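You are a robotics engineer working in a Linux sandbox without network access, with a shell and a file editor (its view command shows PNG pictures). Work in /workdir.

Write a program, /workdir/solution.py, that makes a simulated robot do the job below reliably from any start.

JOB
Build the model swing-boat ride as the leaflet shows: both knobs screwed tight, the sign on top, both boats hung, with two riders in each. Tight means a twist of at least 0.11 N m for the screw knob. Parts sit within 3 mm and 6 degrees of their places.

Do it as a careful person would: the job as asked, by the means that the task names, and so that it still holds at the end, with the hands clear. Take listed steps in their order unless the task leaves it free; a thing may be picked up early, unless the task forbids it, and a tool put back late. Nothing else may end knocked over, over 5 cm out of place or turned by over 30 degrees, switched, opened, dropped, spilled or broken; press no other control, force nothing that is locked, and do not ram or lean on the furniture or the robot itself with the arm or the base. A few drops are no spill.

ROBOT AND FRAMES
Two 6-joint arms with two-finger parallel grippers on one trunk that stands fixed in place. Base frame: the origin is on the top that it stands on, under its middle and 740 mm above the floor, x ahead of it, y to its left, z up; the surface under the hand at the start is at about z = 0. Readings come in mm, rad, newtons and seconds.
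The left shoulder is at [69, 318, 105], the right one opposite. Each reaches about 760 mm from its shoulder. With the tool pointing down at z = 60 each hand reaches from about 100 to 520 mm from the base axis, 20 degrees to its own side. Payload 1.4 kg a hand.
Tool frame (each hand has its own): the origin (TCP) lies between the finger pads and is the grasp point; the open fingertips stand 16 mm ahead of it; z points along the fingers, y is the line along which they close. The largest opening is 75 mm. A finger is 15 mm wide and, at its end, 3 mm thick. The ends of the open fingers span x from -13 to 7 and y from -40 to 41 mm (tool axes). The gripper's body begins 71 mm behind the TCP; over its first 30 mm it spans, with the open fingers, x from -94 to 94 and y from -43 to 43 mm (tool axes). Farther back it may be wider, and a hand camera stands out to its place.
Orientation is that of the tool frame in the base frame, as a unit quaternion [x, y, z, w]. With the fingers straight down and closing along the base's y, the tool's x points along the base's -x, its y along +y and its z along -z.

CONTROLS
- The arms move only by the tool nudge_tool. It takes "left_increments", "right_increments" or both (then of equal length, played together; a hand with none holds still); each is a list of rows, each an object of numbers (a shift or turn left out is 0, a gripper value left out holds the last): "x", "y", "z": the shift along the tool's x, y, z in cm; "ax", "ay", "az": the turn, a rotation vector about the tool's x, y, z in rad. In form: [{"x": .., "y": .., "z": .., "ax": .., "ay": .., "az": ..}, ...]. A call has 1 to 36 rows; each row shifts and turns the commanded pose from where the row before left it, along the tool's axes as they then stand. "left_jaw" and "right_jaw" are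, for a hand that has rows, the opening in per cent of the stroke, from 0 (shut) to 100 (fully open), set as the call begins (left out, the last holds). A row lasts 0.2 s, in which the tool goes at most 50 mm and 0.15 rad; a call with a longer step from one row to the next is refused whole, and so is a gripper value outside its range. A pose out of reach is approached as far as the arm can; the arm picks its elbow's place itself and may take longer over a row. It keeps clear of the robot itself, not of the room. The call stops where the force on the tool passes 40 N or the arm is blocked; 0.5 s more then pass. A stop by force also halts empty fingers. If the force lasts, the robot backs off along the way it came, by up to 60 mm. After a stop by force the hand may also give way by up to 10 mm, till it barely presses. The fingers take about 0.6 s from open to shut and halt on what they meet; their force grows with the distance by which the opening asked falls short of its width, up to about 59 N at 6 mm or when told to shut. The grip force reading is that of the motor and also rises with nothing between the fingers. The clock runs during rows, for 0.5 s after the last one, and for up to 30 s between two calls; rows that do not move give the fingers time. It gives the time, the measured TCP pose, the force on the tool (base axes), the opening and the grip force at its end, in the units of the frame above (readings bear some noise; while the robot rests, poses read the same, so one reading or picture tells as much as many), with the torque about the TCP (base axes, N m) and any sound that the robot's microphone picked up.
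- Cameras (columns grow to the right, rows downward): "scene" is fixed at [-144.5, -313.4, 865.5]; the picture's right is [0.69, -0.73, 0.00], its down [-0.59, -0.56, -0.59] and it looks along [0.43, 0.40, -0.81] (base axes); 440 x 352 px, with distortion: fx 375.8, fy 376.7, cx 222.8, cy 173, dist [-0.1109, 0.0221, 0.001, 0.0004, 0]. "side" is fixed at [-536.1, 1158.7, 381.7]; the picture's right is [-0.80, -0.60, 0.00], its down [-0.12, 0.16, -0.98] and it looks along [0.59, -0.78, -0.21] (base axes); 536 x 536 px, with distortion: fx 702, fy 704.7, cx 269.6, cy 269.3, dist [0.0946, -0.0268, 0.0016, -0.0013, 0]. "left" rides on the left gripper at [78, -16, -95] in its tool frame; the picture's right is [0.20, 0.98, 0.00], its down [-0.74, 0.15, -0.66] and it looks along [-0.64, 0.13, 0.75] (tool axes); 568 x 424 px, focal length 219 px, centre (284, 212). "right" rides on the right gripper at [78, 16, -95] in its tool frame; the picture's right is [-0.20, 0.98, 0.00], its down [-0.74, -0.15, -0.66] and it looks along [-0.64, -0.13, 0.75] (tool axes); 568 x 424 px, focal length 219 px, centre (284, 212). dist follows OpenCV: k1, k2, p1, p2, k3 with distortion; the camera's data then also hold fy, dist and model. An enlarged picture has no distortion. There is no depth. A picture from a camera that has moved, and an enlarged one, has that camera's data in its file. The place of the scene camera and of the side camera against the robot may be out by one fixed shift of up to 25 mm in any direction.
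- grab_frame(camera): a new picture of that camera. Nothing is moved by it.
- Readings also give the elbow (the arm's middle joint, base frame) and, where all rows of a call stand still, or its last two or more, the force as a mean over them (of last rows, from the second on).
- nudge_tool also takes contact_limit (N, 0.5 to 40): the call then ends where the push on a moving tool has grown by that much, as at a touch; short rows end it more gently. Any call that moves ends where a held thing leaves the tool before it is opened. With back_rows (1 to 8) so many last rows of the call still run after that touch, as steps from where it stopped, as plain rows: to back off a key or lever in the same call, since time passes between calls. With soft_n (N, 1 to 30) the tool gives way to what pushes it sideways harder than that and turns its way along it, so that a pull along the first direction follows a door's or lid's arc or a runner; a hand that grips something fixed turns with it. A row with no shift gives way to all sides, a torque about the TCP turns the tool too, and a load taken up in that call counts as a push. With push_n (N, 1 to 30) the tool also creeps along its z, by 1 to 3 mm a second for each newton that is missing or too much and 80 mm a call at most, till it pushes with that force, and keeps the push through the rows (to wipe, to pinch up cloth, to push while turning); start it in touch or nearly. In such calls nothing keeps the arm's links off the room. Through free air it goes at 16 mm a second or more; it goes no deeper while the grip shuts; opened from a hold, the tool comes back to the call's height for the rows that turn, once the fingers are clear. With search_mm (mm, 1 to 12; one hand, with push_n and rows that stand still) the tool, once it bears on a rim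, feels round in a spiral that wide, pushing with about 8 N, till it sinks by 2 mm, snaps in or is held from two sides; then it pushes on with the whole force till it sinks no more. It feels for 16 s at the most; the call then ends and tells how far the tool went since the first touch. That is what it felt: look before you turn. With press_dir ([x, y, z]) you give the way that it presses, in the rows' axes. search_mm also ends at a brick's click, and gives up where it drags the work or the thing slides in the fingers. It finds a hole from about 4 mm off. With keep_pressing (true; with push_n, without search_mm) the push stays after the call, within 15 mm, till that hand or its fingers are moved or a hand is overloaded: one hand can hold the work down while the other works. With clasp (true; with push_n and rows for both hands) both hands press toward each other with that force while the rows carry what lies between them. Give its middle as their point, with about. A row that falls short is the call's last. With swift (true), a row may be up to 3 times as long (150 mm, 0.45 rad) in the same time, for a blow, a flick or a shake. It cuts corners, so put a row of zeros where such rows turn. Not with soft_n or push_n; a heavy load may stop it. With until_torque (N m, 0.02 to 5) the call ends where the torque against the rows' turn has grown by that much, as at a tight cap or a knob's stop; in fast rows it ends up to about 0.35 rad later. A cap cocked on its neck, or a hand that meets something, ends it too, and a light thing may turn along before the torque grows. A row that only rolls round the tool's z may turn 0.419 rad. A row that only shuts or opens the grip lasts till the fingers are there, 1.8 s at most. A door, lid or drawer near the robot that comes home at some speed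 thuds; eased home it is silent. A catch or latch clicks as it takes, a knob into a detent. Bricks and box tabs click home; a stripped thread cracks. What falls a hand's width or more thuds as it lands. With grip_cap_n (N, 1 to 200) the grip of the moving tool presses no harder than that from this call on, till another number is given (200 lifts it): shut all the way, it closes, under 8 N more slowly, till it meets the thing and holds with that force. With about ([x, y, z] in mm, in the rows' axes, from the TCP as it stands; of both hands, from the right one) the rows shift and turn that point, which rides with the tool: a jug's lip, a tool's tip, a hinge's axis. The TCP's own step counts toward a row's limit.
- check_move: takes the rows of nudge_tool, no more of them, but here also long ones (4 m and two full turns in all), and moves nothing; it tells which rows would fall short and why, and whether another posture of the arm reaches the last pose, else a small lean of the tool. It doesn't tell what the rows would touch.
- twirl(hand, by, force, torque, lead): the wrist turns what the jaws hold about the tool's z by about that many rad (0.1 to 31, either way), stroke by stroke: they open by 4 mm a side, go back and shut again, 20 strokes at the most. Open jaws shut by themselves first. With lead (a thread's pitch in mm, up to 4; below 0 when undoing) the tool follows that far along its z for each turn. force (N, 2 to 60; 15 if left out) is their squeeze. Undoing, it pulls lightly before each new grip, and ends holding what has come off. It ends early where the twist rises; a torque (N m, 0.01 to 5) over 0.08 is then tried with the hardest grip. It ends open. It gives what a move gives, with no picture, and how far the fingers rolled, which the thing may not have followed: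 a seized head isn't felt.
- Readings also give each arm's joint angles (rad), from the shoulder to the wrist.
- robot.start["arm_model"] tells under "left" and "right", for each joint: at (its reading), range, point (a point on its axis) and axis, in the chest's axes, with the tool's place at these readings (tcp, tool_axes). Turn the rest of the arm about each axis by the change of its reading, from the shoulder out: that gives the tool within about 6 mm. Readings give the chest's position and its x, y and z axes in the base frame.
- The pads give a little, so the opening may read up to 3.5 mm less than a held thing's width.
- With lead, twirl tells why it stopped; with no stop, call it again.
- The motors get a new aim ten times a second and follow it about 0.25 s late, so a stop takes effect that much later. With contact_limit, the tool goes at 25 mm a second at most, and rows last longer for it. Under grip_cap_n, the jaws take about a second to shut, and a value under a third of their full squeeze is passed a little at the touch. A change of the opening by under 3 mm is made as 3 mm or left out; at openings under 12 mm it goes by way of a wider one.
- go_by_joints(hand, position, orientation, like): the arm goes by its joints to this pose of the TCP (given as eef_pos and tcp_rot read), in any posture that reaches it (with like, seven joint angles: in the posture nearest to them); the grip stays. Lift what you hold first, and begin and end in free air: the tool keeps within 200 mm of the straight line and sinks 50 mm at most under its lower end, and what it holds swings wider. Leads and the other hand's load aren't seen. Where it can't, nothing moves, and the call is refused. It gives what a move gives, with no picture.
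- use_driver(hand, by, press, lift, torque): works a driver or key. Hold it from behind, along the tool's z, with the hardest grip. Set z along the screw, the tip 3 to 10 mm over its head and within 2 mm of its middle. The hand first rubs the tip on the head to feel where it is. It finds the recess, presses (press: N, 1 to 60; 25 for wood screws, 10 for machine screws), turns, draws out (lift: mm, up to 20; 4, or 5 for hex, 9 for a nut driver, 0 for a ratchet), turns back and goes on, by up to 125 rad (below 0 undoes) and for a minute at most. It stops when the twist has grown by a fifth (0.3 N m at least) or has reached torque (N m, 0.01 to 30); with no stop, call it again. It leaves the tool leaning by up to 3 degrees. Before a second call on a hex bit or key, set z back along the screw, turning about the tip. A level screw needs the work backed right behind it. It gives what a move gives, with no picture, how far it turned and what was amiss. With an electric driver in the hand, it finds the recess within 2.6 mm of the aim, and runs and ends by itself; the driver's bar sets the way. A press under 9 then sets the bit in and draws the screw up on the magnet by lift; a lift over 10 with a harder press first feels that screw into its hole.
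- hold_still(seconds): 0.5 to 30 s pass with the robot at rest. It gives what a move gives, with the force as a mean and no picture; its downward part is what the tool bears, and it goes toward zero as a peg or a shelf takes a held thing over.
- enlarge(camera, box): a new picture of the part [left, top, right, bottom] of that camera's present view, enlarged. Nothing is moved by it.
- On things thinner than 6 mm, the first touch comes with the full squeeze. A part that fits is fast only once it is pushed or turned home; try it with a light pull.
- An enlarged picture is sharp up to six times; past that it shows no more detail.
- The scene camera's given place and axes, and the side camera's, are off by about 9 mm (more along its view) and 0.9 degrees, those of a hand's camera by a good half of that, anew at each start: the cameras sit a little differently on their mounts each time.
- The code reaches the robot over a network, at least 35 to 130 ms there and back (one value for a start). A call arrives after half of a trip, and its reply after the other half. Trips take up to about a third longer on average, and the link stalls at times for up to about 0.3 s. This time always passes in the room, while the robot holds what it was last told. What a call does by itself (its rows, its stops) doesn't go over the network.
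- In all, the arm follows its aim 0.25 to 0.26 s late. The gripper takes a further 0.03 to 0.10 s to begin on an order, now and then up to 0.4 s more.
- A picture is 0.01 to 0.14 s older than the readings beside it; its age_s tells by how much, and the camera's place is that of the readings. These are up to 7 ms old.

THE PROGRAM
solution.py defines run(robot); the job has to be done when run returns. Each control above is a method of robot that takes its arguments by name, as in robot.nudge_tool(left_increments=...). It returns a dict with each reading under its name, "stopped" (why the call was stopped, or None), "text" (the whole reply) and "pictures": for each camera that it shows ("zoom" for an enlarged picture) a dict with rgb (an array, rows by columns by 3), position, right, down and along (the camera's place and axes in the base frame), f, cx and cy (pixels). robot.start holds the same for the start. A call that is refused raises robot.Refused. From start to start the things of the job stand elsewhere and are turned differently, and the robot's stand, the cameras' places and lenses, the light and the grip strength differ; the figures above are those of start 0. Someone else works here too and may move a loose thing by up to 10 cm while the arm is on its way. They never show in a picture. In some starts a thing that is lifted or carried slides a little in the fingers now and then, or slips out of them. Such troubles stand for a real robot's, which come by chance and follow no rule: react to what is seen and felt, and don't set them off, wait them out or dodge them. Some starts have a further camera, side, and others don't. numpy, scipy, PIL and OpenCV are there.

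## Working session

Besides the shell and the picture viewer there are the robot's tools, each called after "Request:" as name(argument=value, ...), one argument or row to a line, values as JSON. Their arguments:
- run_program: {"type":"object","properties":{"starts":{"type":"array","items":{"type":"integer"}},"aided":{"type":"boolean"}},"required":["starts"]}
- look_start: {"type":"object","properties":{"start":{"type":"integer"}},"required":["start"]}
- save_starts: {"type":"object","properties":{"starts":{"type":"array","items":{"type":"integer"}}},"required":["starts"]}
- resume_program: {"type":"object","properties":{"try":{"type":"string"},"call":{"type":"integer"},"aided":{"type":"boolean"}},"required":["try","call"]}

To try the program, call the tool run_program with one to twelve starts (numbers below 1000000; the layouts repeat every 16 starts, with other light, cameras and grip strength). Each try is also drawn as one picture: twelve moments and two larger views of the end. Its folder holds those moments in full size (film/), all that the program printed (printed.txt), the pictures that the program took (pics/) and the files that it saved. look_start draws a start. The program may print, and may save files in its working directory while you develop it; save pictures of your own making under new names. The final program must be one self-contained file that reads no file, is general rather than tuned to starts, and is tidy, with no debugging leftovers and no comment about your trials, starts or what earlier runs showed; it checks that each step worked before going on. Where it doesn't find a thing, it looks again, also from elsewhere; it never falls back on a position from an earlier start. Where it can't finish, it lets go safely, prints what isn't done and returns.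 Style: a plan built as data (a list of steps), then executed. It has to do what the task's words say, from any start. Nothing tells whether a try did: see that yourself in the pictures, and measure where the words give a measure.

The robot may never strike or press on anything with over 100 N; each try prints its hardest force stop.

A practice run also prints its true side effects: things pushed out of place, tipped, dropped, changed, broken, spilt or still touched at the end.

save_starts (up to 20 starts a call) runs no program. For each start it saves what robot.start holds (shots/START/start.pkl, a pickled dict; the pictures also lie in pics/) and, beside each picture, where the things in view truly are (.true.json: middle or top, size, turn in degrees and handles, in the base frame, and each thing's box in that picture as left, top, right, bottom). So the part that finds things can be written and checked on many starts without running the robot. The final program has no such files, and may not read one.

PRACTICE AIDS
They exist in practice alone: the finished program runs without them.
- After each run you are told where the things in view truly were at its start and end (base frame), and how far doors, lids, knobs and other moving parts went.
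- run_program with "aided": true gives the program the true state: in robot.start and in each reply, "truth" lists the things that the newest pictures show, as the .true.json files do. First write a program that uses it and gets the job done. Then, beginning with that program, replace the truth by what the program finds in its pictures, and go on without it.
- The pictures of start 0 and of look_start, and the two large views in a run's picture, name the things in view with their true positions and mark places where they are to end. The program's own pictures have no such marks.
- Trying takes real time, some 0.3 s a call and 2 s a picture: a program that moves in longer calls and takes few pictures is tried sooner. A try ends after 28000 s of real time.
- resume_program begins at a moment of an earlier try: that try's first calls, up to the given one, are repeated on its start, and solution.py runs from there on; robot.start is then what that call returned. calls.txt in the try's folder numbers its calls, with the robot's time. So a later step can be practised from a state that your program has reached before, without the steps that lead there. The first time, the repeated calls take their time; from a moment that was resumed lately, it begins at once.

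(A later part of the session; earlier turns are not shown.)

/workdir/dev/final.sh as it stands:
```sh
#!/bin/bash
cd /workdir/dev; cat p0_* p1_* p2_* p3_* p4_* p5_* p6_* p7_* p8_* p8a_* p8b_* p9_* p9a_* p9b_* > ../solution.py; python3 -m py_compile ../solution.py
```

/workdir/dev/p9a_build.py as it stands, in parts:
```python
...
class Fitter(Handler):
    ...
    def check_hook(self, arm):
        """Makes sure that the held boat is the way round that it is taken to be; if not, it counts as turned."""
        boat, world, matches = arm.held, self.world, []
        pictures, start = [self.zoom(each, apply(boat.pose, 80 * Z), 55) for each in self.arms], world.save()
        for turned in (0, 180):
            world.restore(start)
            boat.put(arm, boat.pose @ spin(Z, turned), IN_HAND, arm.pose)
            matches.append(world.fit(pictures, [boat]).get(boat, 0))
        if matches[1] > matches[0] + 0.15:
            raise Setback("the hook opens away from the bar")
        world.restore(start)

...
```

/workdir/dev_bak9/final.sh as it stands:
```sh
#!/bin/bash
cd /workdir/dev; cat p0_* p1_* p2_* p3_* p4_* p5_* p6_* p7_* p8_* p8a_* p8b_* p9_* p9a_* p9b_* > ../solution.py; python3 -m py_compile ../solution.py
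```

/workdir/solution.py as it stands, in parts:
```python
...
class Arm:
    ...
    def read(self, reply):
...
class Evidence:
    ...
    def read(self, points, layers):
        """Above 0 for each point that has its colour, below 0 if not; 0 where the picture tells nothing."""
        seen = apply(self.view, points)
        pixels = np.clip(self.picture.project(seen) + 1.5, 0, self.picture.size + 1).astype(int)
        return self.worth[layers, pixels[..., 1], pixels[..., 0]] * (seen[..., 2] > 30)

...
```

```bash
cd /workdir; ls runs/075_start7103 runs/075_start7103/film
```

```text
runs/075_start7103:
calls.txt
ck_1046_18.pkl
ck_1051_19.pkl
ck_1056_20.pkl
ck_106_4.pkl
ck_147_5.pkl
ck_188_6.pkl
ck_235_7.pkl
ck_2_1.pkl
ck_32_2.pkl
ck_397_8.pkl
ck_449_9.pkl
ck_51_3.pkl
ck_614_10.pkl
ck_614_11.pkl
ck_661_12.pkl
ck_710_13.pkl
ck_786_14.pkl
ck_830_15.pkl
ck_902_16.pkl
ck_977_17.pkl
d0008_0_l.jpg
d0011_0_l.jpg
d0014_0_l.jpg
d0017_0_l.jpg
d0020_0_l.jpg
d0023_0_l.jpg
d0026_0_l.jpg
d0029_0_l.jpg
d0032_0_l.jpg
d0037_0_l.jpg
d0038_0_l.jpg
d0040_0_l.jpg
d0043_0_l.jpg
d0043_1_l.jpg
d0049_0_l.jpg
d0049_1_l.jpg
d0051_0_l.jpg
d0055_0_l.jpg
d0056_0_l.jpg
d0058_0_l.jpg
d0061_0_l.jpg
d0061_1_l.jpg
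d0065_0_l.jpg
d0065_1_l.jpg
d0072_0_l.jpg
d0075_0_l.jpg
d0075_1_l.jpg
d0075_2_l.jpg
d0079_0_l.jpg
d0079_1_l.jpg
d0079_2_l.jpg
d0087_0_l.jpg
d0087_1_l.jpg
d0100_0_l.jpg
d0100_1_l.jpg
d0100_2_l.jpg
d0106_0_l.jpg
d0106_1_l.jpg
d0106_2_l.jpg
d0110_0_l.jpg
d0111_0_l.jpg
d0113_0_l.jpg
d0116_0_l.jpg
d0116_1_l.jpg
d0120_0_l.jpg
d0120_1_l.jpg
d0126_0_l.jpg
d0129_0_l.jpg
d0129_1_l.jpg
d0129_2_l.jpg
d0133_0_l.jpg
d0133_1_l.jpg
d0133_2_l.jpg
d0141_0_l.jpg
d0141_1_l.jpg
d0141_2_l.jpg
d0147_0_l.jpg
d0147_1_l.jpg
d0147_2_l.jpg
d0151_0_l.jpg
d0152_0_l.jpg
d0154_0_l.jpg
d0157_0_l.jpg
d0157_1_l.jpg
d0161_0_l.jpg
d0161_1_l.jpg
d0168_0_l.jpg
d0171_0_l.jpg
d0171_1_l.jpg
d0171_2_l.jpg
d0174_0_l.jpg
d0174_1_l.jpg
d0182_0_l.jpg
d0182_1_l.jpg
d0182_2_l.jpg
d0188_0_l.jpg
d0188_1_l.jpg
d0188_2_l.jpg
d0193_0_l.jpg
d0194_0_l.jpg
d0196_0_l.jpg
d0199_0_l.jpg
d0199_1_l.jpg
d0203_0_l.jpg
d0203_1_l.jpg
d0211_0_l.jpg
d0214_0_l.jpg
d0214_1_l.jpg
d0214_2_l.jpg
d0217_0_l.jpg
d0217_1_l.jpg
d0229_0_l.jpg
d0229_1_l.jpg
d0235_0_l.jpg
d0235_1_l.jpg
d0235_2_l.jpg
d0243_0_l.jpg
d0244_0_l.jpg
d0246_0_l.jpg
d0249_0_l.jpg
d0249_1_l.jpg
d0256_0_l.jpg
d0263_0_l.jpg
d0270_0_l.jpg
d0277_0_l.jpg
d0284_0_l.jpg
d0290_0_l.jpg
d0297_0_l.jpg
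d0304_0_l.jpg
d0311_0_l.jpg
d0318_0_l.jpg
d0325_0_l.jpg
d0332_0_l.jpg
d0338_0_l.jpg
d0344_0_l.jpg
d0351_0_l.jpg
d0358_0_l.jpg
d0365_0_l.jpg
d0371_0_l.jpg
d0378_0_l.jpg
d0382_0_l.jpg
d0382_1_l.jpg
d0385_0_l.jpg
d0385_1_l.jpg
d0388_0_l.jpg
d0388_1_l.jpg
d0391_0_l.jpg
d0391_1_l.jpg
d0394_0_l.jpg
d0394_1_l.jpg
d0401_0_l.jpg
d0402_0_l.jpg
d0405_0_l.jpg
d0405_1_l.jpg
d0407_0_l.jpg
d0410_0_l.jpg
d0415_0_l.jpg
d0418_0_l.jpg
d0418_1_l.jpg
d0418_2_l.jpg
d0421_0_l.jpg
d0421_1_l.jpg
d0433_0_l.jpg
d0433_1_l.jpg
d0436_0_l.jpg
d0436_1_l.jpg
d0443_0_l.jpg
d0443_1_l.jpg
d0449_0_l.jpg
d0449_1_l.jpg
d0449_2_l.jpg
d0455_0_l.jpg
d0456_0_l.jpg
d0458_0_l.jpg
d0461_0_l.jpg
d0461_1_l.jpg
d0467_0_l.jpg
d0474_0_l.jpg
d0481_0_l.jpg
d0488_0_l.jpg
d0494_0_l.jpg
d0500_0_l.jpg
d0506_0_l.jpg
d0512_0_l.jpg
d0518_0_l.jpg
d0525_0_l.jpg
d0532_0_l.jpg
d0538_0_l.jpg
d0544_0_l.jpg
d0551_0_l.jpg
d0557_0_l.jpg
d0563_0_l.jpg
d0569_0_l.jpg
d0575_0_l.jpg
d0582_0_l.jpg
d0589_0_l.jpg
d0596_0_l.jpg
d0602_0_l.jpg
d0605_0_l.jpg
d0605_1_l.jpg
d0608_0_l.jpg
d0608_1_l.jpg
d0611_0_l.jpg
d0611_1_l.jpg
d0621_0_l.jpg
d0622_0_l.jpg
d0626_0_l.jpg
d0626_1_l.jpg
d0628_0_l.jpg
d0631_0_l.jpg
d0636_0_l.jpg
d0639_0_l.jpg
d0639_1_l.jpg
d0639_2_l.jpg
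d0643_0_l.jpg
d0643_1_l.jpg
d0643_2_l.jpg
d0655_0_l.jpg
d0655_1_l.jpg
d0655_2_l.jpg
d0661_0_l.jpg
d0661_1_l.jpg
d0661_2_l.jpg
d0667_0_l.jpg
d0668_0_l.jpg
d0671_0_l.jpg
d0672_0_l.jpg
d0675_0_l.jpg
d0676_0_l.jpg
d0681_0_l.jpg
d0681_1_l.jpg
d0686_0_l.jpg
d0687_0_l.jpg
d0687_1_l.jpg
d0689_0_l.jpg
d0689_1_l.jpg
d0695_0_l.jpg
d0695_1_l.jpg
d0695_2_l.jpg
d0699_0_l.jpg
d0699_1_l.jpg
d0699_2_l.jpg
d0704_0_l.jpg
d0704_1_l.jpg
d0710_0_l.jpg
d0710_1_l.jpg
d0710_2_l.jpg
d0715_0_l.jpg
d0716_0_l.jpg
d0718_0_l.jpg
d0721_0_l.jpg
d0721_1_l.jpg
d0726_0_l.jpg
d0726_1_l.jpg
d0730_0_l.jpg
d0730_1_l.jpg
d0732_0_l.jpg
d0737_0_l.jpg
d0743_0_l.jpg
d0744_0_l.jpg
d0746_0_l.jpg
d0747_0_l.jpg
d0749_0_l.jpg
d0750_0_l.jpg
d0755_0_l.jpg
d0755_1_l.jpg
d0760_0_l.jpg
d0761_0_l.jpg
d0761_1_l.jpg
d0763_0_l.jpg
d0763_1_l.jpg
d0769_0_l.jpg
d0769_1_l.jpg
d0769_2_l.jpg
d0773_0_l.jpg
d0773_1_l.jpg
d0773_2_l.jpg
d0780_0_l.jpg
d0780_1_l.jpg
d0786_0_l.jpg
d0786_1_l.jpg
d0786_2_l.jpg
d0793_0_l.jpg
d0794_0_l.jpg
d0797_0_l.jpg
d0797_1_l.jpg
d0799_0_l.jpg
d0803_0_l.jpg
d0803_1_l.jpg
d0809_0_l.jpg
d0812_0_l.jpg
d0812_1_l.jpg
d0812_2_l.jpg
d0816_0_l.jpg
d0816_1_l.jpg
d0816_2_l.jpg
d0824_0_l.jpg
d0824_1_l.jpg
d0824_2_l.jpg
d0830_0_l.jpg
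d0830_1_l.jpg
d0830_2_l.jpg
d0834_0_l.jpg
d0835_0_l.jpg
d0838_0_l.jpg
d0838_1_l.jpg
d0840_0_l.jpg
d0844_0_l.jpg
d0844_1_l.jpg
d0850_0_l.jpg
d0850_1_l.jpg
d0852_0_l.jpg
d0857_0_l.jpg
d0863_0_l.jpg
d0864_0_l.jpg
d0867_0_l.jpg
d0867_1_l.jpg
d0869_0_l.jpg
d0873_0_l.jpg
d0879_0_l.jpg
d0882_0_l.jpg
d0882_1_l.jpg
d0882_2_l.jpg
d0886_0_l.jpg
d0886_1_l.jpg
d0886_2_l.jpg
d0896_0_l.jpg
d0896_1_l.jpg
d0896_2_l.jpg
d0902_0_l.jpg
d0902_1_l.jpg
d0902_2_l.jpg
d0906_0_l.jpg
d0907_0_l.jpg
d0910_0_l.jpg
d0910_1_l.jpg
d0912_0_l.jpg
d0917_0_l.jpg
d0917_1_l.jpg
d0924_0_l.jpg
d0924_1_l.jpg
d0926_0_l.jpg
d0931_0_l.jpg
d0937_0_l.jpg
d0938_0_l.jpg
d0942_0_l.jpg
d0942_1_l.jpg
d0944_0_l.jpg
d0948_0_l.jpg
d0953_0_l.jpg
d0956_0_l.jpg
d0956_1_l.jpg
d0956_2_l.jpg
d0960_0_l.jpg
d0960_1_l.jpg
d0960_2_l.jpg
d0971_0_l.jpg
d0971_1_l.jpg
d0971_2_l.jpg
d0977_0_l.jpg
d0977_1_l.jpg
d0977_2_l.jpg
d0981_0_l.jpg
d0982_0_l.jpg
d0985_0_l.jpg
d0985_1_l.jpg
d0987_0_l.jpg
d0992_0_l.jpg
d0992_1_l.jpg
d0998_0_l.jpg
d0998_1_l.jpg
d1000_0_l.jpg
d1005_0_l.jpg
d1011_0_l.jpg
d1012_0_l.jpg
d1015_0_l.jpg
d1015_1_l.jpg
d1017_0_l.jpg
d1020_0_l.jpg
d1026_0_l.jpg
d1029_0_l.jpg
d1029_1_l.jpg
d1029_2_l.jpg
d1033_0_l.jpg
d1033_1_l.jpg
d1033_2_l.jpg
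d1040_0_l.jpg
d1040_1_l.jpg
d1040_2_l.jpg
d1046_0_l.jpg
d1046_1_l.jpg
d1046_2_l.jpg
d1051_0_l.jpg
d1051_1_l.jpg
d1051_2_l.jpg
d1056_0_l.jpg
d1056_1_l.jpg
d1056_2_l.jpg
film
film.png
notes.txt
pics
printed.txt
solution.py

runs/075_start7103/film:
00_0s.png
01_63s.png
02_105s.png
03_175s.png
04_288s.png
05_470s.png
06_656s.png
07_898s.png
08_1114s.png
09_1376s.png
10_1609s.png
11_1863s.png
```

View /workdir/runs/075_start7103/film.png

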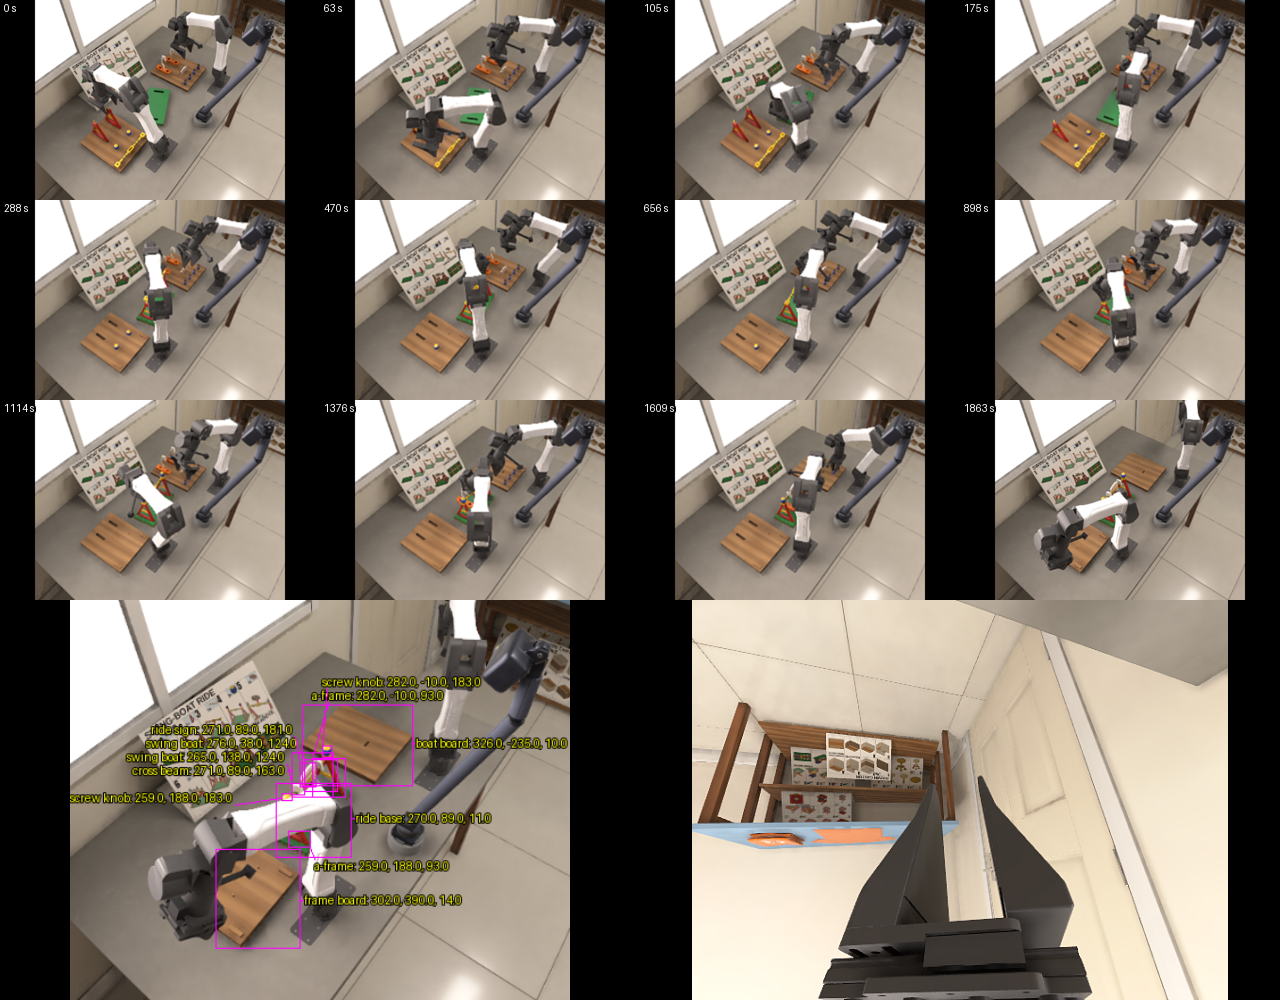

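```bash
cd /workdir; tail -30 runs/075_start7103/notes.txt | cut -c1-200; cat runs/075_start7103/printed.txt | tail; for f in runs/075_*/notes.txt; do grep -A4 HOOK $f | grep off | awk '{printf "%s ", $0}' | sed 's/  */ /g'; echo; done
```

```text
    992 boa100 rid*79 true-est [-1.7  0.7 -0.2] tilt 1
    998 bas99 boa90 fra61 boa61 rid*83 true-est [-1.2 -1.8 -0.5] tilt 1
    1000 bas100 boa68 fra89 rid*86 true-est [-0.4 -1.6 -0.2] tilt 1
    1005 bas72 boa100 fra60 boa100 rid58 rid86 
  grasp 1005 left rider [378.   1.  -0.] 210 -5 18
  check 1010 rider
    1011 bas92 boa96 fra74 fra81 boa71 boa79 rid70 rid98 rid86 
    1012 bas52 rid90 
    1015 bas83 fra69 fra69 boa56 boa61 rid67 rid81 rid88 
    1017 bas70 rid78 
  width 16.2
    1020 rid*88 true-est [ 0.4  0.8 -0.8] tilt 1
  check 1025 base
    1026 bas92 boa95 boa94 fra89 fra66 bea92 boa68 boa80 kno91 rid41 rid55 rid*86 sig96 true-est [-0.4  0.5  0.1] tilt 2
    1029 bas97 boa100 boa68 fra71 fra68 bea74 boa68 boa81 kno77 rid60 rid60 rid72 rid*95 sig58 kno21 true-est [ 0.1 -0.  -1.2] tilt 2
  ways 30 [(240, 17), (240, 14), (120, 17), (240, 11), (100, 17)]
    1033 bas98 boa99 boa77 fra83 fra40 bea86 boa77 boa86 kno100 rid72 rid62 rid52 rid*73 sig93 true-est [ 0.3  1.  -1.4] tilt 17
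    1040 bas96 boa91 boa100 fra91 fra62 bea88 boa75 boa75 kno82 rid50 rid49 sig100 rid*90 rid54 true-est [ 0.1 -0.1 -1.4] tilt 1
      off 1040 [-0.7 -0.4  6.9]
    1046 bas82 boa98 boa89 fra89 fra76 bea87 boa78 boa86 kno70 kno83 rid65 rid71 rid80 sig95 rid67 
      off 1046 [0.2 0.5 0.3]
  accept 1046 0.8 true-est [0.6 1.3 0.2] tilt 1
STEP right boat 1046 1583
    1051 bas89 boa99 boa100 fra85 fra78 bea82 boa70 boa84 kno88 rid78 rid73 rid62 rid76 sig73 
      off 1051 [1.2 0.1 0.2]
  centre 1051 true-est [ 0.1 -0.4  0.1] tilt 0
STEP left boat 1051 1588
    1056 bas96 boa99 boa88 fra78 fra71 bea81 boa88 boa76 kno77 rid77 rid71 rid72 rid80 sig70 kno88 
      off 1056 [ 0.6 -0.1  0.2]
  centre 1056 true-est [0.2 1.1 0.1] tilt 1
DONE [] 1063 calls 1601 s
 off 697 [-3.7 27.7 14.4] off 706 [-2.7 -0.5 14. ] off 752 [-2. 29. 16.3] off 757 [-0.2 -1.3 18.8] 
 off 702 [ 0. 28.1 15. ] off 707 [-0.3 -0.6 15.1] off 798 [ 0.4 26.2 17.2] off 803 [ 0.4 -0.6 15.3] 
 off 703 [ 1.8 26.4 17.6] off 709 [ 0. 0.9 15.2] off 753 [-0.6 28.3 13.1] off 758 [ 1. -0. 14.7] 
 off 716 [-1.9 25.9 14.8] off 721 [-0. 1.5 17.5] off 765 [ 0.7 27.3 18.2] off 769 [-0.4 -0.8 15.9] 
 off 642 [-0.1 27.3 14.9] off 647 [ 0.3 0.7 14.5] off 695 [-1.2 27.9 18.3] off 699 [ 0.6 -0.4 15. ] 
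 off 696 [-0.4 29.4 15.1] off 700 [-0.1 -0.3 16.5] off 770 [ 0.2 28. 15.7] off 774 [ 0.5 0.2 15.8] 
 off 715 [ 1.2 28.2 17. ] off 719 [-0.7 -0.7 15.4] off 764 [-1.5 28.3 20.1] off 769 [-1.8 0.1 16.7] 
 off 671 [ 0.9 28.9 19.3] off 676 [-0.4 0.7 15.9] off 721 [-1. 28.2 17. ] off 725 [-0.4 -0.7 14.6] 
 off 695 [ 0.2 29.3 16.8] off 699 [ 0.1 -0.5 15.3] off 769 [-0.6 27.7 16.6] off 773 [-1.4 -1.5 14.6] 
 off 736 [-0.2 27.8 17. ] off 740 [-0.6 -0.2 15.9] off 784 [-1.4 27.6 19.6] off 791 [ 0.3 1.8 15.9] 
 off 675 [ 2.3 27.2 17.2] off 681 [-0.4 -0.1 15.4] off 725 [-0.5 29.7 14.4] off 730 [ 0.3 0.8 14.6] 
 off 829 [-2.5 28.2 16.1] off 835 [-1.9 -1.9 14.6] off 906 [-0.3 29.1 18. ] off 910 [ 0. -0.5 16.6] 
```

```bash
cd /workdir/dev; sed -i 's/if matches\[1\] > matches\[0\] + 0.15:/if matches[1] > matches[0] + 0.07:/' p9a_build.py; ./final.sh; cd ..; wc solution.py; awk 'length>120' solution.py | wc -l; python3 -m pyflakes solution.py 2>&1 | head; grep -n "print(\|open(\|import " solution.py
```

```text
  2150  13525 111650 solution.py
0
python3.13: No module named pyflakes
2:import collections
3:import contextlib
4:import itertools
6:import cv2
7:import numpy as np
8:from scipy.spatial import ConvexHull
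9:from scipy.spatial.transform import Rotation
2130:                    print(f"{step.action} {step.name}: {setback}")
2150:    print("Not done: " + ", ".join(f"{step.action} {step.name}" for step in undone) if undone else "The ride is built.")
```

```bash
cd /workdir; sed -n 1,420p solution.py
```

```text
"""Builds the model swing-boat ride in the order of its leaflet."""
import collections
import contextlib
import itertools

import cv2
import numpy as np
from scipy.spatial import ConvexHull
from scipy.spatial.transform import Rotation


# ---------------------------------------------------------------- geometry

X, Y, Z = np.eye(3)


def unit(v):
    return v / np.maximum(np.linalg.norm(v, axis=-1, keepdims=True), 1e-12)


def turn(vector):
    """Rotation matrix of a rotation vector (rad)."""
    return cv2.Rodrigues(np.asarray(vector, float))[0]


def turn_of(matrix):
    """Rotation vector (rad) of a rotation matrix."""
    return Rotation.from_matrix(matrix[:3, :3]).as_rotvec()


def pose(position=(0, 0, 0), rotation=None):
    T = np.eye(4)
    T[:3, 3] = position
    if rotation is not None:
        T[:3, :3] = rotation
    return T


def shift(x=0.0, y=0.0, z=0.0):
    return pose((x, y, z))


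def spin(axis, degrees):
    return pose(rotation=turn(axis * np.radians(degrees)))


def inverse(T):
    return pose(-T[:3, :3].T @ T[:3, 3], T[:3, :3].T)


def apply(T, points):
    return np.asarray(points, float) @ T[:3, :3].T + T[:3, 3]


def small(step):
    """Pose of six numbers: a shift (mm) and a rotation vector (rad)."""
    return pose(step[:3], turn(step[3:]))


def gap(A, B):
    """Shift and rotation vector, in the common frame's axes, that take pose A to pose B."""
    return np.r_[B[:3, 3] - A[:3, 3], turn_of(B[:3, :3] @ A[:3, :3].T)]


def between(A, B, part):
    step = gap(A, B) * part
    return pose(A[:3, 3] + step[:3], turn(step[3:]) @ A[:3, :3])


def heading(T):
    return np.degrees(np.arctan2(T[1, 0], T[0, 0]))


def lean(T):
    return np.degrees(np.arccos(np.clip(T[2, 2], -1, 1)))


class Solid:
    """A convex piece of one colour."""

    def __init__(self, points, colour):
        points = np.asarray(points, float)
        hull = ConvexHull(points)
        _, first, face = np.unique(hull.equations.round(5) + 0.0, axis=0, return_index=True, return_inverse=True)
        self.planes, self.colour = hull.equations[first], colour
        self.corners, self.triangles = points[hull.vertices], points[hull.simplices]
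        self.normals = hull.equations[:, :3]
        self.middle = (self.corners.min(0) + self.corners.max(0)) / 2
        self.radius = np.linalg.norm(self.corners - self.middle, axis=1).max()
        face = face.ravel()
        self.edges = [(points[a], points[b], self.planes[face[i], :3], self.planes[face[j], :3])
                      for i, corners in enumerate(hull.simplices)
                      for k, j in enumerate(hull.neighbors[i]) if i < j and face[i] != face[j]
                      for a, b in [np.delete(corners, k)]]

    def depth(self, points):
        """How far outside (above 0) or inside (below 0) the points lie."""
        return (points @ self.planes[:, :3].T + self.planes[:, 3]).max(1)

    def hit(self, origin, rays):
        """Distance along each unit ray to the piece, inf where it misses."""
        found = np.full(len(rays), np.inf)
        to_middle = self.middle - origin
        near = np.flatnonzero(to_middle @ to_middle - np.maximum(rays @ to_middle, 0) ** 2 < self.radius ** 2)
        if len(near):
            slope = rays[near] @ self.planes[:, :3].T
            reach = -(self.planes[:, :3] @ origin + self.planes[:, 3]) / np.where(abs(slope) < 1e-9, 1e-9, slope)
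            enter = np.where(slope < -1e-9, reach, 0).max(1)
            leave = np.where(slope < -1e-9, np.inf, reach).min(1)
            found[near] = np.where(enter < leave, enter, np.inf)
        return found


def box(x, y, z, colour):
    return Solid([(a, b, c) for a in x for b in y for c in z], colour)


def slab(outline, axis, half, colour):
    """An outline (across, up), thickened along the x (0) or y (1) axis."""
    return Solid([(s, a, up) if axis == 0 else (a, s, up) for a, up in outline for s in (-half, half)], colour)


def circle(radius, count=24):
    angle = (np.arange(count) + 0.5) * 2 * np.pi / count
    return radius * (1 + (np.pi / count) ** 2 / 3) * np.c_[np.cos(angle), np.sin(angle)]


def lathe(profile, colour, axis=2, count=24):
    """A turned piece from (radius, height) pairs, round the z (2) or x (0) axis."""
    return Solid([(a, b, h) if axis == 2 else (h, a, b) for r, h in profile for a, b in circle(r, count)], colour)


def oblong(half_x, half_y):
    return np.array([(-half_x, -half_y), (half_x, -half_y), (half_x, half_y), (-half_x, half_y)], float)


class Shape:
    """A thing's solids and the rims of its holes, with points spread along all their edges."""

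    def __init__(self, solids, rims=(), spacing=1.5):
        self.solids = solids
        rows = []
        for index, solid in enumerate(solids):
            rows += [(a, b, m, n, index, False) for a, b, m, n in solid.edges]
        for index, outline, height in rims:
            loop = np.c_[outline, np.full(len(outline), height)]
            rows += [(a, b, Z, unit(np.cross(Z, b - a)), index, True) for a, b in zip(loop, np.roll(loop, -1, 0))]
        counts = [max(1, round(np.linalg.norm(row[1] - row[0]) / spacing)) for row in rows]
        start, end, first, second, owner, rim = (np.repeat(np.array(column), counts, axis=0) for column in zip(*rows))
        points = start + (end - start) * np.concatenate([(np.arange(n) + 0.5) / n for n in counts])[:, None]
        free = np.all([solid.depth(points) > -0.2 for solid in solids], axis=0)
        self.points, self.tangents = points[free], unit(end - start)[free]
        self.first, self.second, self.owner, self.rim = first[free], second[free], owner[free], rim[free]
        self.corners = np.vstack([solid.corners for solid in solids])
        self.low, self.high = self.corners.min(0), self.corners.max(0)
        self.middle = (self.low + self.high) / 2
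        self.radius = np.linalg.norm(self.corners - self.middle, axis=1).max()
        self.planes = np.vstack([solid.planes for solid in solids])
        self.firsts = np.cumsum([0] + [len(solid.planes) for solid in solids[:-1]])
        probes = np.vstack([self.corners, self.points])
        self.probes = probes[np.unique(probes // 2.5, axis=0, return_index=True)[1]]

    def distance(self, points, cap):
        """How far the nearest of the points is from the shape, up to the cap; below 0 inside."""
        near = points[np.all((points > self.low - cap) & (points < self.high + cap), axis=1)]
        if not len(near):
            return cap
        return min(cap, np.maximum.reduceat(near @ self.planes[:, :3].T + self.planes[:, 3], self.firsts, axis=1).min())


def apart(first, A, second, B, cap):
    """Distance between two shapes at the poses A and B, up to the cap."""
    T = inverse(A) @ B
    cap = first.distance(apply(T, second.probes), cap)
    return second.distance(apply(inverse(T), first.probes), cap) if cap > 0 else cap


# ---------------------------------------------------------------- seeing

# Colour: hue range (degrees), saturation range and brightness range.
COLOURS = {
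    "green": ((95, 175), (0.2, 2), (0.08, 2)),
    "lawn": ((46, 175), (0.19, 2), (0.08, 2)),
    "red": ((-20, 11), (0.36, 2), (0.15, 2)),
    "yellow": ((38, 68), (0.33, 2), (0.35, 2)),
    "orange": ((10, 31), (0.61, 2), (0.33, 2)),
    "blue": ((-155, -75), (0.3, 2), (0.12, 2)),
    "wood": ((16, 40), (0.29, 0.66), (0.15, 2)),
    "white": ((-999, 999), (-1, 0.26), (0.47, 2)),
    "dark": ((-999, 999), (-1, 2), (-1, 0.36)),
    "finger": ((-999, 999), (-1, 0.3), (-1, 0.55)),
}
SOFTNESS = (5.0, 0.12, 0.15)
GREY = np.array([1.05, 1.0, 0.945])


def likeness(rgb, colour):
    """How well (0 to 1) pixels, as floats from 0 to 1, match a named colour."""
    hsv = cv2.cvtColor(rgb, cv2.COLOR_RGB2HSV)
    hsv[..., 0] = (hsv[..., 0] + 180) % 360 - 180
    if colour in ("orange", "wood"):
        hsv[..., 1] *= 1 + 0.035 * np.clip(27 - hsv[..., 0], 0, 9)
    match = 1.0
    for k, (low, high) in enumerate(COLOURS[colour]):
        match = match * np.clip(0.5 + np.minimum(hsv[..., k] - low, high - hsv[..., k]) / SOFTNESS[k], 0, 1)
    return match


def camera_pose(data):
    return pose(data["position"], Rotation.from_matrix(np.c_[data["right"], data["down"], data["along"]]).as_matrix())


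class Picture:
    """An undistorted picture; points are given in the camera's frame (right, down, along)."""

    def __init__(self, data, camera):
        self.rgb, self.camera = (data["rgb"] * camera.gains / 255).astype(np.float32), camera
        self.f, self.centre = data["f"], np.array([data["cx"], data["cy"]]) - 0.5
        self.size = np.array(self.rgb.shape[1::-1])

    def project(self, points):
        return points[..., :2] / np.maximum(points[..., 2:], 1e-3) * self.f + self.centre

    def rays(self, pixels):
        return unit(np.c_[(pixels - self.centre) / self.f, np.ones(len(pixels))])

    def holds(self, pixels, margin=0):
        return np.all((pixels >= margin) & (pixels <= self.size - 1 - margin), axis=-1)

    def sample(self, pixels):
        pixels = pixels.astype(np.float32)
        return cv2.remap(self.rgb, pixels[..., 0], pixels[..., 1], cv2.INTER_LINEAR, borderMode=cv2.BORDER_REPLICATE)


def cast(rays, scene):
    """Distance to, and colour of, what each ray from the camera meets first; scene lists (shape, pose)."""
    nearest, colour = np.full(len(rays), np.inf), np.full(len(rays), "", dtype="U8")
    for shape, T in scene:
        middle = apply(T, shape.middle)
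        near = np.flatnonzero(middle @ middle - np.maximum(rays @ middle, 0) ** 2 < shape.radius ** 2)
        if len(near):
            origin, local = inverse(T)[:3, 3], rays[near] @ T[:3, :3]
            for solid in shape.solids:
                distance = solid.hit(origin, local)
                first = distance < nearest[near]
                nearest[near[first]], colour[near[first]] = distance[first], solid.colour
    return nearest, colour


def outline(picture, shape, T, scene, most=220):
    """Edge points of a shape that should show in the picture: indices, and outward normals in it."""
    view = shape.points - inverse(T)[:3, 3]
    facing = np.sum(view * shape.first, 1), np.sum(view * shape.second, 1)
    index = np.flatnonzero(np.where(shape.rim, facing[0] < -0.15 * np.linalg.norm(view, axis=1),
                                    facing[0] * facing[1] < 0))
    points = apply(T, shape.points[index])
    pixels = picture.project(points)
    keep = (points[:, 2] > 15) & picture.holds(pixels, 4)
    keep &= np.array([solid.colour in COLOURS for solid in shape.solids])[shape.owner[index]]
    index, points, pixels = index[keep], points[keep], pixels[keep]
    if not len(index):
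        return index, pixels
    ahead = picture.project(points + 0.1 * shape.tangents[index] @ T[:3, :3].T) - pixels
    normals = unit(ahead[:, ::-1] * [1, -1])
    outward = np.where(shape.rim[index, None], shape.second[index], shape.first[index] + shape.second[index])
    middles = apply(T, np.array([solid.middle for solid in shape.solids])[shape.owner[index]])
    inner = np.where(shape.rim[index, None], points - 0.1 * outward @ T[:3, :3].T, points + 0.01 * (middles - points))
    normals *= np.where(np.sum((picture.project(inner) - pixels) * normals, 1) > 0, -1, 1)[:, None]
    cell = np.c_[pixels // 2.5, np.round(normals)].astype(int)
    pick = np.sort(np.unique(cell, axis=0, return_index=True)[1])
    pick = pick[np.linspace(0, len(pick) - 1, min(len(pick), 2 * most)).astype(int)]
    index, points, pixels, normals = index[pick], points[pick], pixels[pick], normals[pick]

    distance = np.linalg.norm(points, axis=1)
    own = np.array([solid.colour for solid in shape.solids])[shape.owner[index]]
    depth, colour = cast(picture.rays(np.vstack([pixels - 1.5 * normals, pixels + 2.5 * normals])), scene)
    (inside, outside), (near, far) = colour.reshape(2, -1), depth.reshape(2, -1)
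    slack = np.where(shape.rim[index], 3 + 20 * distance / picture.f, 0)
    keep = (inside == own) & (cast(unit(points), scene)[0] > distance - 1.5)
    keep &= np.where(shape.rim[index], (outside == own) & (np.minimum(near, far) > distance - slack),
                     (outside != own) & (far > distance - 6))
    pick = np.flatnonzero(keep)
    pick = pick[np.linspace(0, len(pick) - 1, min(len(pick), most)).astype(int)]
    return index[pick], normals[pick]


def find_edges(picture, pixels, normals, colours, rims, reach):
    """Searches along each normal for the thing's edge: offsets (px) and how clear each edge is (0 to 1)."""
    band = 3
    offsets = np.arange(-reach - band - 1, reach + band + 2)
    line = pixels[:, None] + offsets[None, :, None] * normals[:, None]
    across = (normals[:, ::-1] * [1, -1])[:, None]
    rgb = sum(picture.sample(line + side * across) for side in (-1, 0, 1)) / np.float32(3)
    level = np.zeros(rgb.shape[:2])
    for colour in set(colours):
        level[colours == colour] = likeness(rgb[colours == colour], colour)
    total, light = np.cumsum(level, 1), np.cumsum(rgb[..., 1] + 0.02, 1)
    at = np.arange(band + 1, len(offsets) - band - 1)
    within, beyond = (total[:, at - 1] - total[:, at - band - 1]) / band, (total[:, at + band] - total[:, at]) / band
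    brightening = (light[:, at + band] - light[:, at]) / (light[:, at - 1] - light[:, at - band - 1])
    step = np.where(rims[:, None], np.clip(3 - 3 * brightening, 0, 1) * within, within - beyond)
    step = np.where((colours == "finger")[:, None], np.clip(3 - 3 / brightening, 0, 1) * within, step)
    step = np.where((colours == "white")[:, None], np.maximum(step, np.clip(5 - 5 * brightening, 0, 1) * within), step)
    slope = np.zeros(rgb.shape[:2])
    slope[:, 1:-1] = np.linalg.norm(rgb[:, 2:] - rgb[:, :-2], axis=2)
    clear = np.maximum(step, 0) * np.clip(slope[:, at] / 0.15, 0, 1)
    clear *= picture.holds(line[:, at], 2)
    score = clear * (1 + slope[:, at]) * np.exp(-0.5 * (offsets[at] / (reach + 1)) ** 2)
    rows, best = np.arange(len(pixels)), score.argmax(1)
    around = at[best, None] + np.arange(-1, 2)
    peak = np.take_along_axis(around, slope[rows[:, None], around].argmax(1)[:, None], 1)[:, 0]
    before, top, after = (slope[rows, peak + k] for k in (-1, 0, 1))
    fine = np.clip(0.5 * (after - before) / np.maximum(2 * top - before - after, 1e-3), -0.7, 0.7)
    return offsets[peak] + fine, clear[rows, best]


# ---------------------------------------------------------------- the arms' kinematics

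JOINTS = [0, 1, 3, 4, 5, 6]
DOWN = np.diag([-1.0, 1.0, -1.0, 1.0])


def tool_pose(position, azimuth, tilt):
    """Fingers closing level, leaning from straight down toward the azimuth by the tilt (degrees)."""
    return pose(position) @ spin(Z, azimuth) @ spin(Y, -tilt) @ DOWN


def wrap(angle):
    return (angle + np.pi) % (2 * np.pi) - np.pi


class Kinematics:
    """One arm as its motors read it: a turning base, three parallel hinges and a two-joint wrist."""

    def __init__(self, model, chest):
        self.at = np.array(model["at"])[JOINTS]
        self.low, self.high = np.array(model["range"])[JOINTS].T
        self.points = np.array(model["point"])[JOINTS] + chest
        self.axes = unit(np.array(model["axis"])[JOINTS])
        tool_axes = Rotation.from_matrix(np.transpose(model["tool_axes"])).as_matrix()
        self.tool = pose(np.add(model["tcp"], chest), tool_axes)
        self.crosses = np.cross(self.axes[:, None], -np.eye(3))
        along = np.linalg.lstsq(np.c_[self.axes[4], -self.axes[5]], self.points[5] - self.points[4], rcond=None)[0]
        wrist = self.points[4] + along[0] * self.axes[4]
        self.wrist = apply(inverse(self.tool), wrist)
        self.roll_axis, self.bend_axis = self.axes[5] @ self.tool[:3, :3], self.axes[4] @ self.tool[:3, :3]
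        out = np.cross(self.axes[1], Z)
        self.azimuth = np.arctan2(out[1], out[0])
        flat = lambda v: v @ out + 1j * v[..., 2]
        chain = flat(np.vstack([self.points[1:4], wrist]) - self.points[0])
        self.shoulder, self.links = chain[0], np.diff(chain)
        self.bend_way = np.sign(np.cross(self.axes[4], self.axes[5]) @ self.axes[1])
        self.roll_way = flat(self.axes[5])
        self.bend = np.arcsin(self.axes[5] @ self.axes[1])
        self.bend_flat = flat(self.axes[4])

    def forward(self, q):
        """The tool's pose, and each joint's axis and point."""
        angle = (q - self.at)[:, None, None]
        turns = np.eye(3) + np.sin(angle) * self.crosses + (1 - np.cos(angle)) * self.crosses @ self.crosses
        R, t, axes, points = np.eye(3), np.zeros(3), np.zeros((6, 3)), np.zeros((6, 3))
        for j in range(6):
            axes[j], points[j] = R @ self.axes[j], R @ self.points[j] + t
            R = R @ turns[j]
            t = points[j] - R @ self.points[j]
        return pose(t, R) @ self.tool, axes, points

    def jacobian(self, q, point=None, on_tool=(0, 0, 0)):
        """Shift of a point riding on the tool, and the tool's turn, for each joint's turn."""
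        T, axes, points = self.forward(q)
        return np.vstack([np.cross(axes, (apply(T, on_tool) if point is None else point) - points).T, axes.T])

    def solve(self, T):
        """Joint angles for a tool pose, elbow up; None where the arm is too short."""
        wrist = apply(T, self.wrist) - self.points[0]
        azimuth = np.arctan2(wrist[1], wrist[0])
        out = np.array([np.cos(azimuth), np.sin(azimuth), 0])
        side, roll_axis = np.cross(Z, out), T[:3, :3] @ self.roll_axis
        pitch = (roll_axis @ out + 1j * roll_axis[2]) / self.roll_way
        pitch /= abs(pitch) + 1e-12
        span = wrist @ out + 1j * wrist[2] - pitch * self.links[2] - self.shoulder
        upper, fore = abs(self.links[:2])
        cosine = (abs(span) ** 2 + upper ** 2 - fore ** 2) / (2 * abs(span) * upper)
        if abs(cosine) > 1:
            return None
        elbow = upper * span / abs(span) * np.exp(1j * np.arccos(cosine))
        hinges = np.diff(np.r_[0, -np.angle([elbow / self.links[0], (span - elbow) / self.links[1], pitch])])
        bend_axis = (pitch * self.bend_flat).real * out + (pitch * self.bend_flat).imag * Z
        carried = T[:3, :3] @ self.bend_axis
        change = np.r_[(azimuth - self.azimuth) * self.axes[0, 2], hinges,
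                       (np.arcsin(np.clip(roll_axis @ side, -1, 1)) - self.bend) * self.bend_way,
                       np.arctan2(np.cross(bend_axis, carried) @ roll_axis, bend_axis @ carried)]
        middle = (self.low + self.high) / 2
        return middle + wrap(self.at + change - middle)

    def room(self, q):
        """How far (rad) the joints are from their ends."""
        return -1.0 if q is None else float(np.minimum(q - self.low, self.high - q).min())


# ---------------------------------------------------------------- the kit and the gripper (mm)

BASE_TOP, BOARD_TOP = 22.0, 20.0
SLOT_X, TENON_DEPTH = 100.0, 14.0
SHOULDER, STUD_TOP, PITCH, BEAM_HALF = 135.0, 156.0, 1.0, 6.0
TAB_DEPTH, HANGER_X, PIVOT = 11.0, 50.0, 107.0
DECK, SEAT_Y, SEAT_DEPTH, RIDER_RADIUS = 21.8, 29.0, 12.0, 8.8
BEAM_AXIS = BASE_TOP + SHOULDER + BEAM_HALF
SIDES = (-1, 1)
# How a boat rests after a fall: on a flank, or on a bow and its hook's head.
TOPPLED = shift(z=17.7) @ spin(Y, 96), shift(z=58.6) @ spin(X, 111)


def mirrored(half_outline):
    return [(side * a, up) for side in SIDES for a, up in half_outline]


def kit_shapes():
    frame = [slab(mirrored([(56.3, 0), (52, 11.8)]), 0, 5.8, "red"),
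             slab(mirrored([(14.3, 112), (11.8, SHOULDER)]), 0, 5.8, "red"),
```

```bash
cd /workdir; python3 - <<'E'
import ast,re,collections
src=open('solution.py').read(); t=ast.parse(src)
names=set()
for n in ast.walk(t):
    if isinstance(n,(ast.FunctionDef,ast.ClassDef)): names.add(n.name)
for n in t.body:
    if isinstance(n,ast.Assign):
        for x in ast.walk(n):
            if isinstance(x,ast.Name) and isinstance(x.ctx,ast.Store): names.add(x.id)
for k in sorted(names):
    if len(re.findall(r'\b'+k+r'\b',src))<2: print('unused?',k)
E
sed -n 2040,2150p solution.py; cp solution.py final_v3.py
```

```text
unused? fit_beam
unused? fit_boat
unused? fit_frame
unused? fit_knob
unused? fit_rider
unused? fit_sign
        stations = lambda: [parent.pose @ step.place @ shift(*offset) for offset in way.stations]
        spot = lambda: apply(parent.pose @ step.place, way.height * Z)
        if not arm.held:
            self.fetch(step.kind, stations())
        thing, turned = arm.held, self.turned(arm, stations())
        place = lambda: parent.pose @ step.place @ turned
        poses = [T @ turned @ inverse(thing.local) for T in stations()]
        self.make_way(arm, poses)
        self.travel(arm, poses[-1])
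        self.post(poses, spot(), way.radius)
        thing.loosen(SLID, arm.pose)
        if parent.kind == "boat":
            self.swung(parent)
        self.check(arm, self.base, self.base.pose)
        self.watch(spot(), way.radius + 15, slide=SLID)
        getattr(self, "fit_" + step.kind)(arm, place, parent)
        self.withdraw(arm)
        self.accept(thing, place, way)
        self.fitted[step.name] = thing

    def accept(self, thing, place, way):
        """Looks at a part that has been let go; unless it sits right, it counts as loose again."""
        point, play = way.height * Z, np.array(way.play)
        for shaken in (0.3, 2):
            match = self.watch(apply(place(), point), way.radius + 25, shaken).get(thing, 0)
            off = self.offset(thing, place, point)
            within = np.clip(off, -play, play)
            if match > SEEN and np.linalg.norm(off - within) < 2.8:
                if thing.kind != "boat":
                    thing.put(thing.parent, place() @ shift(*within), spread(0.3, 0.3, 0.15, 0.2, 0.2, 0.3))
                return
            self.scan(self.view(self.left))
            thing.loosen(spread(1, 1, 1, 1, 1, 1))
        thing.put(None, thing.pose, spread(1, 1, 1, 1, 1, 1))
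        thing.found = match > SEEN
        raise Setback(f"the {thing.kind} does not sit in its place")

    def tighten(self, step):
        Screwing(self, self.left, self.fitted[step.name], lambda: self.base.pose @ step.place).run()

    def centre(self, step):
        """Sees that a boat hangs midway between its collars, and sets it there if not."""
        arm, boat = self.left, self.fitted[step.name]
        place = lambda: self.base.pose @ step.place
        pivot = lambda: apply(place(), PIVOT * Z)
        if not arm.held:
            self.post([arm.pose], pivot(), 45)
            self.swung(boat)
            boat.loosen(spread(x=2))
            self.watch(pivot(), 70, 0.3)
            if abs(self.offset(boat, place, boat.shape.middle)[0]) < 1.8:
                return
            grip = self.best_grip(boat, "hung boat", [boat.pose, place()])
            if grip is None:
                raise Setback("the hand has no room at the hook")
            self.grasp(arm, boat, grip)
        self.post([arm.pose], pivot(), 45)
        self.watch(pivot(), 45)
        self.hang(arm, place)
        self.withdraw(arm)
        self.watch(pivot(), 70, 0.3)
        if abs(self.offset(boat, place, boat.shape.middle)[0]) > 2.2:
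            raise Setback("the boat does not stay midway between its collars")

    def recover(self, keep):
        """Gets the hands clear after a setback; only the left one may keep what it holds, and only if told to."""
        with contextlib.suppress(Setback):
            if not self.right.held:
                self.make_way(self.left, [self.left.pose])
        for arm in self.arms:
            with contextlib.suppress(Setback):
                thing = arm.held
                if thing is self.base or thing and arm.width < arm.grip.width - 4.5:
                    self.let_go(arm, None, upright(thing.pose, 0), STANDING * 4)
                    thing.found = thing is self.base
                if self.space(arm).room(arm.q, arm.width, 10) < 10:
                    self.withdraw(arm)
                if arm.held and not (keep and arm is self.left):
                    self.put_down(arm)

    def execute(self, plan):
        """Gives the steps that are not done."""
        for index, step in enumerate(plan):
            for attempt in range(ATTEMPTS):
                try:
                    if self.surveyed and self.missing() and not (self.left.held and self.base.found):
                        self.search(8)
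                    getattr(self, step.action)(step)
                    break
                except Setback as setback:
                    print(f"{step.action} {step.name}: {setback}")
                    self.recover(attempt % 3 != 1 and step.kind != "rider")
            else:
                return plan[index:]
        return []

    def finish(self):
        """Leaves the hands empty and clear of the model, and lets the boats come to rest."""
        for arm in self.arms:
            with contextlib.suppress(Setback):
                if arm.held:
                    self.abandon(arm)
                self.park(arm)
        self.robot.hold_still(seconds=5)


def run(robot):
    builder = Builder(robot)
    undone = builder.execute(PLAN)
    builder.finish()
    print("Not done: " + ", ".join(f"{step.action} {step.name}" for step in undone) if undone else "The ride is built.")
```

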